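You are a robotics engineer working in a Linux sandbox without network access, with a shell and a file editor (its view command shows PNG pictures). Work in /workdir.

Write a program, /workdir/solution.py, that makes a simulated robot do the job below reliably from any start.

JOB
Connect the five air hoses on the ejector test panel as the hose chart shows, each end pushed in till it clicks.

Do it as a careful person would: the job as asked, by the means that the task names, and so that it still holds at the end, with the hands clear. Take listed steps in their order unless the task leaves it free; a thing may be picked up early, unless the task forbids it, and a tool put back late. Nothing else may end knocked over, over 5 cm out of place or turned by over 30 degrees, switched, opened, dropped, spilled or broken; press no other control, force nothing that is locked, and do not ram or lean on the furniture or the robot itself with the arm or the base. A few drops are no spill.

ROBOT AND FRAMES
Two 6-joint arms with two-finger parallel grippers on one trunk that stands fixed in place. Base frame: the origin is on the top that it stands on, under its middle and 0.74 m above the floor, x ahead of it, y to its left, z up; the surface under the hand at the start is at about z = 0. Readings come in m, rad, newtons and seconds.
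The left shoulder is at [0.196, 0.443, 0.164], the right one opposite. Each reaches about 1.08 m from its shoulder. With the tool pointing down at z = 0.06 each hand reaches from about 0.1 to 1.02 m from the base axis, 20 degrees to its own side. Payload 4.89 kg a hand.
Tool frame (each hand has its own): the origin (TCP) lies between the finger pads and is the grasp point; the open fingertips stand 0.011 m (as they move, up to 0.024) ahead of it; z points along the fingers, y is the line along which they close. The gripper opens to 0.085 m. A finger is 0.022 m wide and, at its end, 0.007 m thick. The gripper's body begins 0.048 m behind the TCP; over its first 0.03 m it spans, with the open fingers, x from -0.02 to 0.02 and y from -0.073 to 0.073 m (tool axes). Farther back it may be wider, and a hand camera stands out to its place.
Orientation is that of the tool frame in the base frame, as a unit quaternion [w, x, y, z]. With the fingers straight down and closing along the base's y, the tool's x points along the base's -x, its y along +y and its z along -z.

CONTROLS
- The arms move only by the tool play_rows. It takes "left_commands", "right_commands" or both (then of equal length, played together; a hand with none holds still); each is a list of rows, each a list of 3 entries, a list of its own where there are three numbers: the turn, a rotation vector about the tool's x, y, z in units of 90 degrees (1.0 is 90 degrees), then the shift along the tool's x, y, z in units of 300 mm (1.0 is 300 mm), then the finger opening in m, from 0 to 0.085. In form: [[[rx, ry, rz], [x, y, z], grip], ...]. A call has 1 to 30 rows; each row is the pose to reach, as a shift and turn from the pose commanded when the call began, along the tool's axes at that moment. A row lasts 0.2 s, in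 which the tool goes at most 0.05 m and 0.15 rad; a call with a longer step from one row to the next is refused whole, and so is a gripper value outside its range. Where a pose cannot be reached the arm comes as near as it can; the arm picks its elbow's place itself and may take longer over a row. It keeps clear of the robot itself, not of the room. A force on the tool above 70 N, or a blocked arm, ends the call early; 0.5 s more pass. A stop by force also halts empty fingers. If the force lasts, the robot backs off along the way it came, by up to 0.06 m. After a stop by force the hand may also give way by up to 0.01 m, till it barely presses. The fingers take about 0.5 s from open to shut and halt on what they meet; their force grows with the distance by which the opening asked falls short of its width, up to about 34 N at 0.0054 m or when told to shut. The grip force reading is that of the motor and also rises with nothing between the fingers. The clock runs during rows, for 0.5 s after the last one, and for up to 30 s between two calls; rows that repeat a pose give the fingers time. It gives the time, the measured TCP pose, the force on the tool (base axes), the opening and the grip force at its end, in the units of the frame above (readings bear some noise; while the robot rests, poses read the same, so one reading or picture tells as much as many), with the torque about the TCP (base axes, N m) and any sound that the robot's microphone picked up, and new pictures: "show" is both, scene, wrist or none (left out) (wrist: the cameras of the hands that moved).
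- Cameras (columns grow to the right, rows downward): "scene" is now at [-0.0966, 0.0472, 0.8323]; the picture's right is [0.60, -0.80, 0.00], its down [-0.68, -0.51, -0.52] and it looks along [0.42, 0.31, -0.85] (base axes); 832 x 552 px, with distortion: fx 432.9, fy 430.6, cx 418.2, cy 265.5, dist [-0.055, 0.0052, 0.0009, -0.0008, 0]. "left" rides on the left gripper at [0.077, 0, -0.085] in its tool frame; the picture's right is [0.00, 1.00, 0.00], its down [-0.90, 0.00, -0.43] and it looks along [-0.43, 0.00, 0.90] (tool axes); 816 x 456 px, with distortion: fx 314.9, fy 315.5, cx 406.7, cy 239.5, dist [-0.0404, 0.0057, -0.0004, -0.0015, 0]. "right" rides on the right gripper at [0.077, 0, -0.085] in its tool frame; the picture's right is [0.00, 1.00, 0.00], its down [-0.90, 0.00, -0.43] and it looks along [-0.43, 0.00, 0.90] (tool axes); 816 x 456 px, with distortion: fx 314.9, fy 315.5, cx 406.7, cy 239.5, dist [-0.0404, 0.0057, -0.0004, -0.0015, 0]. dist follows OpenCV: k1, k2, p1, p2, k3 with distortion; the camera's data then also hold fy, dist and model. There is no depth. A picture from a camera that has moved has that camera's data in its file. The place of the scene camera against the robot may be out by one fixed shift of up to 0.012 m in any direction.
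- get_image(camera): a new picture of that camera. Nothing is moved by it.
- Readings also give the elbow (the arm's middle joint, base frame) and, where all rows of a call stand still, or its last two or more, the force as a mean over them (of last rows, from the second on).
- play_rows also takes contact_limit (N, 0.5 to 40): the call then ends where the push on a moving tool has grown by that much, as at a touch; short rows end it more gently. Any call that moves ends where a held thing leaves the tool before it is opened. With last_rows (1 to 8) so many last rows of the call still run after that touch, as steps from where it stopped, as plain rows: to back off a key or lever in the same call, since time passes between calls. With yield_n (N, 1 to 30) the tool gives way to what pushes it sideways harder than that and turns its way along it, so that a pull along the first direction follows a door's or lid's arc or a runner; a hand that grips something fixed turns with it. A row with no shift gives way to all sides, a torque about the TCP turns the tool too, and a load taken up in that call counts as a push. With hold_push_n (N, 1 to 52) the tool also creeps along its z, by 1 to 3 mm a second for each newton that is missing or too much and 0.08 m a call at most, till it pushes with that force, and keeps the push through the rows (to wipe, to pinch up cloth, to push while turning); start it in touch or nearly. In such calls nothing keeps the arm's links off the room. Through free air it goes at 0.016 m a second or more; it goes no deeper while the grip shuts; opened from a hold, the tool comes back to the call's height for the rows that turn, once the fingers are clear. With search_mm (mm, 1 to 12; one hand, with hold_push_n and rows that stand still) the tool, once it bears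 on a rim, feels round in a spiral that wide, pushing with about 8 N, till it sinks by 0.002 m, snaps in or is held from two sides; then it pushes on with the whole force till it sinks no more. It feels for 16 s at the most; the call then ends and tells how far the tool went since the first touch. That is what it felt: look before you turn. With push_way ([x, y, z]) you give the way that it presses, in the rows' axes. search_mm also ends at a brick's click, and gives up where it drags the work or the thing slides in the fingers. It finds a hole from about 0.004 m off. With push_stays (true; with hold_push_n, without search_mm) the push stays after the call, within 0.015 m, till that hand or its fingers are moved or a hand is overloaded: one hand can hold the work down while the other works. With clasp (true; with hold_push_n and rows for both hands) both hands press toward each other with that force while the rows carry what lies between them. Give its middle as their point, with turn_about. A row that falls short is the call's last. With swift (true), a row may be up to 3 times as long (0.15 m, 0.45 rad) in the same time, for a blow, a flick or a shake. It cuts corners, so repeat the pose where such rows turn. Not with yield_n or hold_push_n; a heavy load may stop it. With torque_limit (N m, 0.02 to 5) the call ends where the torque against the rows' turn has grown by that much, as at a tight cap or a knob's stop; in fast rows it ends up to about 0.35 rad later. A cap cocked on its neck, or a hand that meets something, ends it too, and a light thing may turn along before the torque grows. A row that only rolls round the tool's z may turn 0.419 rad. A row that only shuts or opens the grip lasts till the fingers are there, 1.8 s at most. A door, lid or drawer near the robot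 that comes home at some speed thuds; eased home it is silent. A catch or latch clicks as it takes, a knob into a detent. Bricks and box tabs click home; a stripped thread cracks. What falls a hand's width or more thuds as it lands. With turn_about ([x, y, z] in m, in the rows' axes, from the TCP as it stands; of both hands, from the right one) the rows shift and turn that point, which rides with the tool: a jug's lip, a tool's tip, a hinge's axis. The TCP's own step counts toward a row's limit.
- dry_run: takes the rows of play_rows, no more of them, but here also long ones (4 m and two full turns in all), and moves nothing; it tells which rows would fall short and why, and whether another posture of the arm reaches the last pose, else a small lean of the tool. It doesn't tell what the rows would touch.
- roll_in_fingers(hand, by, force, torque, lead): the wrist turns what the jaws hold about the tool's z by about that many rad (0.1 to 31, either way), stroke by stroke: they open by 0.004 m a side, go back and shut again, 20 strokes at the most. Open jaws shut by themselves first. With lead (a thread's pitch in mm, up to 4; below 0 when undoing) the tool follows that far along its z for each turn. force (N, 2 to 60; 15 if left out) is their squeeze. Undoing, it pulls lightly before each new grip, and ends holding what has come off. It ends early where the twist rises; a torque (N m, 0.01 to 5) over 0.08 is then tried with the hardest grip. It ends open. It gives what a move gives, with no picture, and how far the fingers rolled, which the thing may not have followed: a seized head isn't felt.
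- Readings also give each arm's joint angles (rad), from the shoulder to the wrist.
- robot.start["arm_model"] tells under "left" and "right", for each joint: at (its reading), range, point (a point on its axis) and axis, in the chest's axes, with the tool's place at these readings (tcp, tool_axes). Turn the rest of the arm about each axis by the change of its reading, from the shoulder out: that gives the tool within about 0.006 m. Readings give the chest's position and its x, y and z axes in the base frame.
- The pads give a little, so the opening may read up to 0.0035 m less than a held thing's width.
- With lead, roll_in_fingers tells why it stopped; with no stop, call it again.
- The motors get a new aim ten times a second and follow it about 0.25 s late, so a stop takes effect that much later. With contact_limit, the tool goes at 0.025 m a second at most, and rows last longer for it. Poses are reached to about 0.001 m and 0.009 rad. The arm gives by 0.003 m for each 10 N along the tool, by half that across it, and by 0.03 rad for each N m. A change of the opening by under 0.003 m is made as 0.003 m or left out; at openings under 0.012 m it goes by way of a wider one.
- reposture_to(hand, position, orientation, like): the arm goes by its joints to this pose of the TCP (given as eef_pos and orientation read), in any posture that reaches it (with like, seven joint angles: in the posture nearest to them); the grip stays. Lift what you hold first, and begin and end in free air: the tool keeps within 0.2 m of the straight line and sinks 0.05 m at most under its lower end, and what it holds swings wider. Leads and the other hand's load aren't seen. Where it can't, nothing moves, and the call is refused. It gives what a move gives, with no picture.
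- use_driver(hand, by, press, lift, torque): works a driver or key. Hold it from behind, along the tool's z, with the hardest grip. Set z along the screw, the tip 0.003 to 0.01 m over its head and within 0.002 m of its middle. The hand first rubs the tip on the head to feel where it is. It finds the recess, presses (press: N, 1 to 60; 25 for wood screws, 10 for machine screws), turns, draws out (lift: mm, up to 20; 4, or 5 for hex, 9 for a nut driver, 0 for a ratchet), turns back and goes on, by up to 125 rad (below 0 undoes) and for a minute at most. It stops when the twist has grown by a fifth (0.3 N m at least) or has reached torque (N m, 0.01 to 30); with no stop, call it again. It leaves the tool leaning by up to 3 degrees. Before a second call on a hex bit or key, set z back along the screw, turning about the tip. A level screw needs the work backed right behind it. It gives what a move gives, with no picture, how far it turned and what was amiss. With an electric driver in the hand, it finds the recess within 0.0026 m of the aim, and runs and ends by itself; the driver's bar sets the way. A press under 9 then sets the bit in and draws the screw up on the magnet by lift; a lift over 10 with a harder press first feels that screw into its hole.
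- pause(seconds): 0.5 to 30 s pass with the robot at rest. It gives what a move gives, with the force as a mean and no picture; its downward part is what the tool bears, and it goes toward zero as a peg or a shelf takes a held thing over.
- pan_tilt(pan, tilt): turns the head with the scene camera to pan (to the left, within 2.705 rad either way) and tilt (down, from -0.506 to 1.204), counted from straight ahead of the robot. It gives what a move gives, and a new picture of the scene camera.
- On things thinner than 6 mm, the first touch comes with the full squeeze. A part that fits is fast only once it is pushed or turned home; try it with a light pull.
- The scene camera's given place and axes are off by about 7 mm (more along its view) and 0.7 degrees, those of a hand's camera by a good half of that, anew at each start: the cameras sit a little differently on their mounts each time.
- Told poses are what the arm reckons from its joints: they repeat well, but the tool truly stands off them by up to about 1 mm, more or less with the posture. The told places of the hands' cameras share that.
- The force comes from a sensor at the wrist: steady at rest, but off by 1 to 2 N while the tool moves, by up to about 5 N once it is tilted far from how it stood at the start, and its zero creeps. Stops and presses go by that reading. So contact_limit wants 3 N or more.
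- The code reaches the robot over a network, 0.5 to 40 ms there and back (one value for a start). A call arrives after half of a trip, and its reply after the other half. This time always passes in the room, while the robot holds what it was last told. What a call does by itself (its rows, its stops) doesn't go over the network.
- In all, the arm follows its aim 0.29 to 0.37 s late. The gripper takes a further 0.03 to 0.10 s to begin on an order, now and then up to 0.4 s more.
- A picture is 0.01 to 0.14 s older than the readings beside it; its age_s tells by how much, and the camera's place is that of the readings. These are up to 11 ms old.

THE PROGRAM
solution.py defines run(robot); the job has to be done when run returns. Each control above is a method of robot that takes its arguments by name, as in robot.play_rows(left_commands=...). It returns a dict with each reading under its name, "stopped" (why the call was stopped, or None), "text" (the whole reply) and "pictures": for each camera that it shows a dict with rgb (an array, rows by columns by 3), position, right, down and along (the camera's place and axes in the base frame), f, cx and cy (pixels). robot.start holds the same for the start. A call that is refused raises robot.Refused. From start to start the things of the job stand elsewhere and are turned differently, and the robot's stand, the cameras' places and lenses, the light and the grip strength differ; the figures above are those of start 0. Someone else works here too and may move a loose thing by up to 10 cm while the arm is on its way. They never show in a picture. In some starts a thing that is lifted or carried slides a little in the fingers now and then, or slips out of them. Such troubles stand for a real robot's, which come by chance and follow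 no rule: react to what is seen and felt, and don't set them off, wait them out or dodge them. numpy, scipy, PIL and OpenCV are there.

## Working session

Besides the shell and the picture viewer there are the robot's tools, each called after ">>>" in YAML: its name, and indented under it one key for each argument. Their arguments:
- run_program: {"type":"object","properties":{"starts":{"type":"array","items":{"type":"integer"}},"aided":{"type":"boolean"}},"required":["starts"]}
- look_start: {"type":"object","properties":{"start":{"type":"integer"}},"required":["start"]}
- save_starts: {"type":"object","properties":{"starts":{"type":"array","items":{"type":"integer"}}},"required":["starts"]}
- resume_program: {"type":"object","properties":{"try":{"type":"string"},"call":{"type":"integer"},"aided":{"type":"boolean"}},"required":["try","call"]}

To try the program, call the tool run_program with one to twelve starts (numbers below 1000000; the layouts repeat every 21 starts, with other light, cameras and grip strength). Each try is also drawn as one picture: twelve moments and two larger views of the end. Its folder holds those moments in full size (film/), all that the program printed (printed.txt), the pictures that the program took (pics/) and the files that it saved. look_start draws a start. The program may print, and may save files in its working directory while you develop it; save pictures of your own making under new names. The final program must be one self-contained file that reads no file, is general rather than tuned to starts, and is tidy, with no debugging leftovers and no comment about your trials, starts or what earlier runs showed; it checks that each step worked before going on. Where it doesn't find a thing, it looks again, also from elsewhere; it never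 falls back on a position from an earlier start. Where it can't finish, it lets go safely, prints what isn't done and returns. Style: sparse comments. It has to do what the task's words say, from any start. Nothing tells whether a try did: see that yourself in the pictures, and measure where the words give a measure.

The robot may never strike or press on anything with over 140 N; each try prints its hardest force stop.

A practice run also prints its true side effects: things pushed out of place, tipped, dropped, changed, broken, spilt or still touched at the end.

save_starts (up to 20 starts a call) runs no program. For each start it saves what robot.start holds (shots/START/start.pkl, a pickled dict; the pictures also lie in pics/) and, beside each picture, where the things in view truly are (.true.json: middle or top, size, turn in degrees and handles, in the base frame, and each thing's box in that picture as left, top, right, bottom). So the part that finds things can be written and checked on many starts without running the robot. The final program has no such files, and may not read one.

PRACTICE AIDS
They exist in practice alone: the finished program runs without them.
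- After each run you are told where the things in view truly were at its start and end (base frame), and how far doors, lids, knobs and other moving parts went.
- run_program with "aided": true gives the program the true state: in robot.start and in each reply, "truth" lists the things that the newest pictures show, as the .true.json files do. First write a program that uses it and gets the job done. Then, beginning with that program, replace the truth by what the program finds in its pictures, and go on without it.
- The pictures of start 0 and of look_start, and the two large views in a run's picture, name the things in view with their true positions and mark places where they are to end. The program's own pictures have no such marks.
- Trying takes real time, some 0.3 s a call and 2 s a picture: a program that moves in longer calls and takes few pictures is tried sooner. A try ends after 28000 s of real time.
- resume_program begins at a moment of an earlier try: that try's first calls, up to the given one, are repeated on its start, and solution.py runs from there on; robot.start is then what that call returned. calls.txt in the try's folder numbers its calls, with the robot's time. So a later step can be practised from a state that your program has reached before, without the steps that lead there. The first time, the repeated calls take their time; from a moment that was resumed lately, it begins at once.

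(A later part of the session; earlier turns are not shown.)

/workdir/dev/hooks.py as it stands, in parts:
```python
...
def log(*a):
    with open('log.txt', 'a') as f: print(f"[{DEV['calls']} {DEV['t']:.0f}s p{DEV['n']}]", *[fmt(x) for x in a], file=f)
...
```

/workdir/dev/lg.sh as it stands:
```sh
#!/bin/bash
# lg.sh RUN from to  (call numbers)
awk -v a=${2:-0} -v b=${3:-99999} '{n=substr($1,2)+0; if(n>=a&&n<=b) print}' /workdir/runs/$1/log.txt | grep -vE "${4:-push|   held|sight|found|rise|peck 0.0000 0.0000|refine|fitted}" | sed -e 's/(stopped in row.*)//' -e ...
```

```bash
cd /workdir; for r in 037_start113 045_start162 045_start168; do echo == $r; n=$(grep -n " rock" runs/$r/log.txt | head -1 | cut -d: -f1); sed -n "$((n-14)),$((n+8))p" runs/$r/log.txt | grep -E "push|rock|peck|seat|held" | cut -c1-130; grep -c " rock" runs/$r/log.txt; done; dev/lg.sh 045_start162 160 200 "xxx" 130 | grep -v sight
```

```text
== 037_start113
[509 970s p133]      push [ 0.6577 -0.505  -3.9495] [ 1.35 -0.93  9.16] set()
[510 972s p133]      push [ 0.6577 -0.505  -3.9495] [ 1.35 -0.97  9.04] set()
[511 973s p133]      push [ 0.8577 -0.405  -4.4495] [-1.49  0.4  12.38] set()
[512 974s p133]      push [ 1.0577 -0.305  -4.7495] [-1.79 -0.2  15.28] set()
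[513 975s p133]      push [ 0.8577 -0.405  -5.6495] [-0.03 -2.33 18.43] set()
[514 977s p133]      push [ 0.9577 -0.405  -5.7495] [-1.99 -1.07 20.17] set()
[515 978s p133]      push [ 0.9577 -0.705  -5.9495] [-0.01 -0.43 22.74] set()
[516 979s p133]      push [ 0.6577 -0.705  -6.6495] [ 1.82 -2.32 25.18] set()
[517 980s p133]      push [ 1.1577 -0.805  -7.3495] [-1.56 -2.38 25.53] set()
[518 982s p133]      push [ 0.8577 -0.805  -7.8495] [-0.49 -1.05 25.8 ] set()
[519 983s p133]      push [ 0.9577 -0.805  -9.2495] [-0.31 -0.87 26.02] set()
[520 984s p133]      push [  0.9577  -1.105  -10.4495] [-0.2  -0.68 26.16] set()
[521 986s p133]      push [  1.1577  -0.805  -10.9495] [ 0.04 -0.47 26.11] set()
[522 987s p133]      push [  1.0577  -1.205  -12.4495] [ 0.36 -0.04 26.67] set()
[523 988s p133]      rock -0.0800 [ 3.72  0.61 28.69] set()
[524 990s p133]      rock 0.0800 [ 0.31  7.33 20.71] set()
[525 993s p133]      rock -0.1600 [ 5.23 -0.72 28.96] set()
[526 996s p133]      rock 0.1600 [-3.11 12.32 16.28] set()
[527 998s p133]      rock 0.0000 [ 0.63  5.18 19.37] set()
5
== 045_start162
[183 354s p44]      push [ 0.4514 -0.4365 -0.5027] [-2.3777 -0.7204 11.6281] set()
[184 355s p44]     peck -0.0044 0.0000
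[187 359s p44]      push [0.1514 0.0478 0.8973] [ 0.0674 -0.0824 -0.0126] set()
[188 360s p44]      push [ 0.1514 -0.0522 -0.1027] [ 0.13 -0.02 -0.13] set()
[189 362s p44]      push [ 0.2514  0.9478 -1.2027] [0.444  2.1173 2.3263] set()
[190 363s p44]      push [ 0.2514  1.0478 -1.9027] [-0.3583  0.3444  4.7042] set()
[191 364s p44]      push [ 0.1514  0.9478 -2.3027] [0.7431 1.3857 5.8669] set()
[192 365s p44]      push [ 0.4514  1.0478 -3.1027] [-1.4304 -0.3593  9.2665] set()
[193 366s p44]      push [ 0.3514  1.0478 -4.0027] [-0.4437  0.4569 11.6044] set()
[194 368s p44]      push [ 0.3514  0.9478 -4.3027] [-0.9085  0.6518 13.6526] set()
[195 369s p44]      push [ 0.4514  0.7478 -4.6027] [-1.2258  0.1332 16.2368] set()
[196 370s p44]      push [ 0.3514  0.8478 -4.6027] [ 0.1563 -2.1831 17.6144] set()
[197 372s p44]      push [ 0.5514  0.7478 -5.1027] [-1.7258 -0.3168 19.8368] set()
[198 373s p44]      push [ 0.2514  1.2478 -5.5027] [-1.0653 -1.957  22.8401] set()
[200 376s p44]      rock -0.0800 [ 0.3856 -0.0208 -0.2087] [-0.0804  0.9852 11.348 ] set()
[201 377s p44]      rock -0.0800 [ 0.5856 -0.0208 -0.4087] [-2.4327 -1.5086 15.8772] set()
[202 378s p44]      rock -0.0800 [ 0.3856 -0.3208 -0.6087] [-1.129  -0.0347 17.8323] set()
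[203 379s p44]      rock -0.0800 [ 0.0856 -0.1208 -4.1087] [ 1.562  -0.9813  9.536 ] {'snap'}
4
== 045_start168
[215 393s p56]     peck -0.0022 0.0000
[219 398s p56]      push [-0.6611 -0.4201  0.9713] [-0.03  0.21 -0.09] set()
[220 400s p56]      push [-0.6611 -0.4201 -0.1287] [ 0.23 -0.28 -0.28] set()
[221 401s p56]      push [-0.1611 -1.1201 -1.3287] [-0.12 -0.28  0.12] set()
[222 402s p56]      push [-0.3611 -0.9201 -2.8287] [-0.5435 -0.1872  1.8785] set()
[223 404s p56]      push [-2.0611 -0.5201 -2.3287] [-4.5551 -0.6476  6.6285] set()
[224 405s p56]      push [-1.9611 -0.3201 -3.6287] [-4.8051 -1.4776  7.7985] set()
[225 406s p56]      push [-2.2611 -0.5201 -5.0287] [-1.862  -0.3164  8.6787] set()
[226 407s p56]      push [-2.2611 -0.5201 -5.8287] [-0.5104  0.2048 11.316 ] set()
[227 408s p56]      push [-2.2611 -0.4201 -6.0287] [ 1.1376 -1.8216 13.1847] set()
[228 410s p56]      push [-2.5611 -0.5201 -6.3287] [-0.1978 -0.8698 15.9651] set()
[229 411s p56]      push [-2.5611 -0.5201 -6.8287] [-0.2373 -1.0532 19.7334] set()
[230 412s p56]      push [-2.2611 -0.5201 -7.0287] [-0.1104 -1.1743 21.2032] set()
[231 414s p56]      push [-2.3611 -0.5201 -7.4287] [ 0.1822 -1.2989 24.1523] set()
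[233 416s p56]      rock -0.0800 [ 0.4488 -0.4794 -0.5448] [ 1.3656 -0.3403  9.8428] set()
[234 418s p56]      rock -0.0800 [ 0.3488 -0.3794 -0.5448] [ 1.4257 -0.6498 14.22  ] set()
[235 419s p56]      rock -0.0800 [ 0.3488 -0.3794 -0.5448] [ 0.2672  0.9505 18.2099] set()
[236 420s p56]      rock -0.0800 [ 0.3488 -0.2794 -0.6448] [-2.7174 -1.151  22.4499] set()
[238 423s p56]      rock 0.0800 [-0.0818 -0.0334 -1.3811] [ 0.8815 -0.9963  8.0528] set()
[239 424s p56]      rock 0.0800 [ 0.2182 -0.1334 -2.3811] [0.0625 0.385  8.3851] {'snap'}
6
[162 329s p44]      push [0.8514 0.0583 1.1973] [-0.09 -0.13 -0.09] set()
[163 330s p44]      push [ 0.8514 -0.0417 -0.0027] [-0.1509  0.0984  2.1306] set()
[164 331s p44]      push [ 0.9514 -0.1417 -0.0027] [-1.3083 -0.6602  7.4348] set()
[165 332s p44]      push [ 1.0514 -0.2417 -0.1027] [-2.4268 -1.2699 11.9291] set()
[166 333s p44]     peck -0.0022 0.0000
[170 338s p44]      push [0.3514 0.453  1.7973] [0.2  0.45 0.47] set()
[171 340s p44]      push [0.4514 0.053  0.8973] [-0.06  0.1   0.31] set()
[172 341s p44]      push [ 0.3514  0.353  -0.0027] [0.0237 0.1329 1.4736] set()
[173 342s p44]      push [ 0.4514  0.253  -0.1027] [-1.2782 -0.7102  8.1348] set()
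[174 343s p44]      push [ 0.5514  0.153  -0.1027] [-2.1654 -0.9489 11.9191] set()
[175 344s p44]      push [ 0.4514  0.053  -0.2027] [-0.7314  0.8048 14.7344] set()
[176 345s p44]     peck 0.0022 0.0000
[179 349s p44]      push [-0.1486 -0.2365  1.3973] [ 0.24 -0.26 -0.11] set()
[180 350s p44]      push [ 0.2514 -0.0365  0.3973] [-0.08 -0.17 -0.26] set()
[181 352s p44]      push [ 0.2514 -0.2365 -0.2027] [-0.1321  0.0974  2.1307] set()
[182 353s p44]      push [ 0.3514 -0.3365 -0.4027] [-1.3968 -0.3988  7.5275] set()
[183 354s p44]      push [ 0.4514 -0.4365 -0.5027] [-2.3777 -0.7204 11.6281] set()
[184 355s p44]     peck -0.0044 0.0000
[187 359s p44]      push [0.1514 0.0478 0.8973] [ 0.0674 -0.0824 -0.0126] set()
[188 360s p44]      push [ 0.1514 -0.0522 -0.1027] [ 0.13 -0.02 -0.13] set()
[189 362s p44]      push [ 0.2514  0.9478 -1.2027] [0.444  2.1173 2.3263] set()
[190 363s p44]      push [ 0.2514  1.0478 -1.9027] [-0.3583  0.3444  4.7042] set()
[191 364s p44]      push [ 0.1514  0.9478 -2.3027] [0.7431 1.3857 5.8669] set()
[192 365s p44]      push [ 0.4514  1.0478 -3.1027] [-1.4304 -0.3593  9.2665] set()
[193 366s p44]      push [ 0.3514  1.0478 -4.0027] [-0.4437  0.4569 11.6044] set()
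[194 368s p44]      push [ 0.3514  0.9478 -4.3027] [-0.9085  0.6518 13.6526] set()
[195 369s p44]      push [ 0.4514  0.7478 -4.6027] [-1.2258  0.1332 16.2368] set()
[196 370s p44]      push [ 0.3514  0.8478 -4.6027] [ 0.1563 -2.1831 17.6144] set()
[197 372s p44]      push [ 0.5514  0.7478 -5.1027] [-1.7258 -0.3168 19.8368] set()
[198 373s p44]      push [ 0.2514  1.2478 -5.5027] [-1.0653 -1.957  22.8401] set()
[200 376s p44]      rock -0.0800 [ 0.3856 -0.0208 -0.2087] [-0.0804  0.9852 11.348 ] set()
```

```bash
cd /workdir; dev/lg.sh 045_start168 185 215 "push|found|refine|exit|fitted" 190; dev/lg.sh 045_start162 150 162 "push|found|refine|exit|fitted" 190; dev/lg.sh 037_start113 480 505 "push|found|refine|exit|fitted" 190; cat > dev/t53.py <<'E'
# offset of the bore from where the hold puts the tip, against the true tilt
import glob,re,numpy as np
rows=[]
for d in sorted(glob.glob('/workdir/runs/0[34]*')):
    try: L=open(d+'/log.txt').read().split('\n')
    except: continue
    for i,l in enumerate(L):
        m=re.search(r'  seat (.*?) way (\S+)',l)
        if not m: continue
        way=np.radians(float(m[2])); h=np.array([np.cos(way),np.sin(way)])
        t=None
        for l2 in L[max(i-4,0):i]:
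            m2=re.search(r'held err \[(.*?)\] yaw \S+/(\S+) tilt \S+/(\S+)',l2)
            if m2: t=float(m2[3]); err=np.array(m2[1].split(),float)
        if t is None: continue
        ahead=0;off=None
        for l2 in L[i+1:i+200]:
            m2=re.search(r'peck (\S+) (\S+)',l2)
            if m2: ahead=float(m2[1])*1000
            m2=re.search(r'push \[(.*?)\] \[(.*?)\] (.*)',l2)
            if m2:
                if 'snap' in m2[3]: break
                off=ahead+np.array(m2[1].split(),float)[:2]@h
            elif 'peck' not in l2 and '!!' not in l2: break
        if off is not None: rows.append((t,off,err[:2]@h))
R=np.array(rows); print(len(R))
for t in range(0,9):
    s=R[R[:,0]==t]
    if len(s): print(t,len(s),'off mean',s[:,1].mean().round(2),'sd',s[:,1].std().round(2),np.round(np.sort(s[:,1]),1) if len(s)<12 else np.round(np.percentile(s[:,1],[0,5,95,100]),1))
E
python dev/t53.py
```

```text
[190 353s p50]   traced 1.0000 [0.2462 0.6493 0.0162] [ 0.0034  0.5531 -0.8331] err [3.2 2.3 0.2] yaw 90/-55.0 tilt 33.6/31
[190 353s p50]   plan second 0.8432 out 99.0661 0.1710
[194 363s p52]   plan second 1.1129 out 98.4373 0.1720
[194 363s p52]   grip 0.6536 [0.2361 0.649  0.0341] lean 0.9600 depth 0.0095 skew 0.0000 roll [-0.6693  0.5633  0.4846] back [-0.6693  0.5633  0.4846]
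[196 368s p53]   standoff [0.2453 0.6473 0.0129] [-0.1346  0.5418 -0.8296] (0.8704, 0.6863, 0.9444) err [ 2.3  0.3 -3.1] yaw 104/-55.0 tilt 33.9/31
[199 373s p53]   closed 0.0127 43.4000 [ 0.35 -0.77  1.  ] [ 0.      0.     -0.0001]
[199 373s p53]   hold ([0.0029 0.     0.0224], 0.9588)
[200 373s p54]    held err [ 1.5 -0.5 -2.6] yaw 104/-54.0 tilt 33.9/31
[201 376s p54]       carry [0.2493 0.6241 0.0751] [-0.4337  0.7289  0.1031] 0.8544
[202 379s p54]       carry [0.2634 0.5997 0.1185] [-0.6707 -0.2132 -0.2236] 0.7384
[204 380s p55]    held err [ 2.1 -1.3 -1.9] yaw -118/-52.0 tilt 0.0/4 (true flop -52 reach 0.160 dz -0.051, true flop -53 reach 0.113 dz -0.051)
[204 380s p55]    sight -0.3746 1.2265 1.1941 0.1470
[206 382s p56]    held err [ 2.3 -1.4 -2. ] yaw -118/-52.0 tilt 0.0/4 (true flop -52 reach 0.160 dz -0.019, true flop -53 reach 0.113 dz -0.019)
[206 382s p56]    sight -0.4811 0.9844 1.0036 0.1179
[206 382s p56]   seat LEFT BACK way 140.0000 mouth-port [ 1.11   -0.0945  1.6838]
[206 382s p56]     peck 0.0000 0.0000
[215 393s p56]     peck -0.0022 0.0000
[154 317s p42]    held err [-0.9  1.3 -0.6] yaw -85/-138.0 tilt 0.2/8 (true flop 21 reach 0.168 dz -0.064) belief 2.2787
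[154 317s p42]   flop 24.0000 now (LEFT OUT, 12) 6.4813 best (LEFT OUT, 12) 6.4813
[156 320s p43]    held err [-0.4  1.2 -0.2] yaw -76/-138.0 tilt 0.2/8 (true flop 22 reach 0.165 dz -0.069)
[156 320s p43]    sight 0.1912 -2.5681 0.2206 0.1883
[158 323s p44]    held err [-1.5  3.7  0.2] yaw -85/-138.0 tilt 0.2/8 (true flop 23 reach 0.169 dz -0.062)
[158 323s p44]    sight -0.0414 -0.2485 0.3233 0.1455
[158 323s p44]   seat LEFT OUT way -60.0000 mouth-port [-0.3105  0.2054  0.3735]
[158 323s p44]     peck 0.0000 0.0000
[481 908s p127]    held err [-0.4  1.9 -0.2] yaw 129/-164.0 tilt 0.3/1 (true flop 7 reach 0.170 dz -0.049) belief 1.5108
[481 908s p127]   flop -100.0000 now None None best (P, 16) 0.7648
[488 929s p129]    held err [ 2.1 -0.5 -0.1] yaw -88/65.0 tilt 0.1/1 (true flop -2 reach 0.168 dz -0.057) belief 1.3961
[488 929s p129]   flop 0.0000 now (P, 16) 13.1735 best (AIR, 29) 2.4084
[496 952s p131]    held err [-1.4  2.5  0.4] yaw 99/-165.0 tilt 0.0/2 (true flop -1 reach 0.170 dz -0.056) belief 1.3961
[496 952s p131]   flop 0.0000 now (AIR, 29) 2.4084 best (AIR, 29) 2.4084
[498 956s p132]    held err [-1.   2.5 -0.1] yaw 99/-165.0 tilt 0.0/2 (true flop -1 reach 0.178 dz -0.045)
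[498 956s p132]    sight 0.3420 -1.0628 0.6436 0.0410
[500 959s p133]    held err [-0.2  1.5 -0.1] yaw 136/-167.0 tilt 0.1/6 (true flop -1 reach 0.165 dz -0.071)
[500 959s p133]    sight -0.0554 -1.6390 0.3801 0.0485
[500 959s p133]   seat AIR way 110.0000 mouth-port [-0.1157  0.8849 -0.618 ]
[500 959s p133]     peck 0.0000 0.0000
254
0 28 off mean 0.19 sd 0.67 [-1.7 -0.8  1.2  1.5]
1 134 off mean 0.14 sd 0.62 [-2.9 -0.8  0.9  1.5]
2 50 off mean 0.01 sd 0.66 [-2.6 -0.9  1.   1.7]
3 13 off mean 0.04 sd 0.72 [-1.3 -1.1  0.9  1.3]
4 13 off mean -0.39 sd 0.68 [-1.9 -1.4  0.5  1.2]
5 8 off mean -0.37 sd 0.81 [-2.  -1.  -0.7 -0.3 -0.3  0.2  0.5  0.6]
6 4 off mean -0.45 sd 0.99 [-1.5 -1.1 -0.3  1.1]
7 2 off mean -1.41 sd 0.51 [-1.9 -0.9]
8 2 off mean -4.15 sd 1.21 [-5.4 -2.9]
```

```bash
cd /workdir; cat > dev/t54.py <<'E'
import glob,re,numpy as np
for d in sorted(glob.glob('/workdir/runs/0[34]*')):
    try: L=open(d+'/log.txt').read().split('\n')
    except: continue
    for i,l in enumerate(L):
        m=re.search(r'   sight (\S+) (\S+) (\S+) (\S+)',l)
        if not m: continue
        al,asd,c,q=map(float,m.groups())
        if (abs(al)>1.2 or abs(asd)>2.3):
            way=None;pecks=0
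            for l2 in L[i:i+120]:
                m2=re.search(r'  seat (.*?) way (\S+)',l2)
                if m2 and way is None: way=np.radians(float(m2[2]))
                if 'peck' in l2: pecks+=1
                if 'STEP' in l2: break
            m2=re.search(r'held err \[(.*?)\] yaw \S+/(\S+) tilt \S+/(\S+)',L[i-1])
            if not m2 or way is None: continue
            e=np.array(m2[1].split(),float)
            print(d[-12:],'sight along %.1f aside %.1f c %.2f q %.3f'%(al,asd,c,q),'applied' if 0.1<c<1.1 else 'rejected','| needed along %.1f aside %.1f tilt %s pecks %d'%(e[2],-e[:2]@[np.cos(way),np.sin(way)],m2[3],pecks))
E
python dev/t54.py
```

```text
/030_start19 sight along -0.6 aside -2.5 c 0.26 q 0.066 applied | needed along -0.8 aside -1.1 tilt 5 pecks 1
031_start105 sight along -1.4 aside 1.1 c 0.77 q 0.222 applied | needed along -0.6 aside -0.1 tilt 0 pecks 2
031_start107 sight along -1.3 aside 0.8 c 0.70 q 0.109 applied | needed along -0.8 aside -0.5 tilt 1 pecks 1
031_start107 sight along -2.8 aside 0.4 c 0.45 q 0.394 applied | needed along -1.7 aside -0.0 tilt 5 pecks 1
031_start107 sight along -1.3 aside -1.8 c 0.28 q 0.064 applied | needed along -1.5 aside -1.2 tilt 1 pecks 1
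031_start108 sight along 1.0 aside -2.8 c 0.42 q 0.181 applied | needed along 0.6 aside -1.4 tilt 1 pecks 2
031_start108 sight along 3.5 aside -7.7 c -1.60 q 0.080 rejected | needed along -0.3 aside 0.0 tilt 2 pecks 1
031_start108 sight along 1.7 aside -4.5 c -0.52 q 0.036 rejected | needed along 0.4 aside -0.7 tilt 2 pecks 1
031_start109 sight along -1.3 aside -0.1 c 0.50 q 0.248 applied | needed along -2.0 aside 0.5 tilt 1 pecks 1
031_start109 sight along -1.3 aside -0.5 c 0.54 q 0.370 applied | needed along -1.4 aside -1.1 tilt 1 pecks 1
031_start110 sight along -2.1 aside 0.4 c 0.66 q 0.171 applied | needed along -0.4 aside 0.3 tilt 5 pecks 1
031_start110 sight along -1.2 aside -0.4 c 0.49 q 0.241 applied | needed along -1.4 aside 0.3 tilt 1 pecks 1
031_start110 sight along -1.5 aside 1.4 c 0.57 q 0.131 applied | needed along 0.3 aside 0.9 tilt 2 pecks 1
031_start110 sight along -1.4 aside -0.4 c 0.43 q 0.138 applied | needed along -0.5 aside 0.0 tilt 1 pecks 1
031_start120 sight along -1.4 aside 0.7 c 0.81 q 0.119 applied | needed along -0.7 aside -1.1 tilt 1 pecks 1
031_start120 sight along -1.2 aside 2.5 c 0.94 q 0.132 applied | needed along -0.4 aside 0.4 tilt 5 pecks 1
037_start111 sight along -1.5 aside 1.2 c 0.70 q 0.305 applied | needed along -1.4 aside 0.2 tilt 1 pecks 1
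037_start113 sight along -1.9 aside -1.1 c 0.54 q 0.370 applied | needed along -1.2 aside -1.0 tilt 1 pecks 1
037_start113 sight along -1.4 aside -0.8 c 0.71 q 0.180 applied | needed along -1.4 aside -0.0 tilt 3 pecks 1
037_start113 sight along -1.5 aside -0.7 c 0.39 q 0.366 applied | needed along -0.9 aside -1.2 tilt 1 pecks 1
037_start113 sight along -2.3 aside -0.2 c 0.54 q 0.199 applied | needed along -1.2 aside -0.4 tilt 1 pecks 1
037_start113 sight along 3.2 aside -6.7 c -1.49 q 0.086 rejected | needed along 1.2 aside -0.0 tilt 2 pecks 1
042_start127 sight along -1.2 aside -0.7 c 0.96 q 0.125 applied | needed along -1.8 aside -0.5 tilt 1 pecks 1
042_start127 sight along 0.9 aside -2.9 c 0.11 q 0.092 applied | needed along -0.2 aside 0.4 tilt 1 pecks 2
042_start127 sight along 1.3 aside 0.0 c 0.31 q 0.087 applied | needed along -0.4 aside 2.9 tilt 2 pecks 2
043_start131 sight along -1.3 aside 0.4 c 0.50 q 0.222 applied | needed along -1.3 aside -0.8 tilt 1 pecks 1
043_start131 sight along 1.5 aside -0.9 c 0.14 q 0.059 applied | needed along 1.0 aside 2.0 tilt 7 pecks 1
043_start131 sight along -1.5 aside -0.9 c 0.36 q 0.065 applied | needed along -2.0 aside -0.4 tilt 1 pecks 1
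043_start134 sight along -1.3 aside 0.7 c 0.48 q 0.284 applied | needed along -0.9 aside -0.1 tilt 2 pecks 1
043_start134 sight along 4.0 aside -1.7 c 0.34 q 0.014 applied | needed along 2.8 aside -0.9 tilt 1 pecks 1
043_start146 sight along -1.3 aside -0.2 c 0.21 q 0.465 applied | needed along -0.7 aside -0.3 tilt 1 pecks 1
043_start148 sight along -2.3 aside 0.2 c 0.51 q 0.368 applied | needed along -1.3 aside 0.4 tilt 4 pecks 1
045_start130 sight along -1.7 aside 0.7 c 0.54 q 0.145 applied | needed along -1.2 aside -0.3 tilt 2 pecks 1
045_start151 sight along -1.7 aside -0.5 c 0.75 q 0.201 applied | needed along -1.2 aside -0.8 tilt 1 pecks 1
045_start151 sight along -1.9 aside -0.7 c 0.66 q 0.335 applied | needed along -1.4 aside -1.4 tilt 1 pecks 1
045_start152 sight along -1.4 aside 0.6 c 0.48 q 0.199 applied | needed along -1.0 aside 0.5 tilt 0 pecks 1
045_start162 sight along 0.2 aside -2.6 c 0.22 q 0.188 applied | needed along -0.2 aside 1.2 tilt 8 pecks 4
045_start162 sight along -1.4 aside 1.4 c 0.70 q 0.149 applied | needed along -1.5 aside 1.7 tilt 1 pecks 1
045_start162 sight along 1.4 aside -2.3 c 0.78 q 0.098 applied | needed along -0.2 aside 0.4 tilt 4 pecks 1
045_start162 sight along -1.3 aside 0.9 c 0.47 q 0.094 applied | needed along -0.6 aside 1.2 tilt 5 pecks 1
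045_start167 sight along -0.9 aside 2.7 c 0.72 q 0.203 applied | needed along -0.9 aside 1.3 tilt 4 pecks 1
045_start167 sight along -1.3 aside 1.6 c 0.45 q 0.340 applied | needed along -1.5 aside 0.0 tilt 4 pecks 1
045_start167 sight along -1.4 aside 0.2 c 0.42 q 0.015 applied | needed along -2.0 aside -0.2 tilt 1 pecks 1
045_start167 sight along -2.0 aside 2.6 c 1.05 q 0.257 applied | needed along -1.8 aside 0.9 tilt 4 pecks 1
045_start168 sight along 0.9 aside -2.9 c 0.31 q 0.134 applied | needed along -1.0 aside -0.0 tilt 1 pecks 2
045_start168 sight along 1.4 aside -0.0 c 0.82 q 0.184 applied | needed along -0.2 aside 2.3 tilt 1 pecks 1
045_start168 sight along 1.3 aside -1.0 c 0.48 q 0.117 applied | needed along -0.2 aside 2.3 tilt 1 pecks 1
045_start168 sight along -1.3 aside -0.5 c 0.69 q 0.154 applied | needed along -2.7 aside -0.6 tilt 1 pecks 1
045_start168 sight along 3.9 aside -0.6 c 0.64 q 0.016 applied | needed along 2.8 aside 0.5 tilt 1 pecks 1
```

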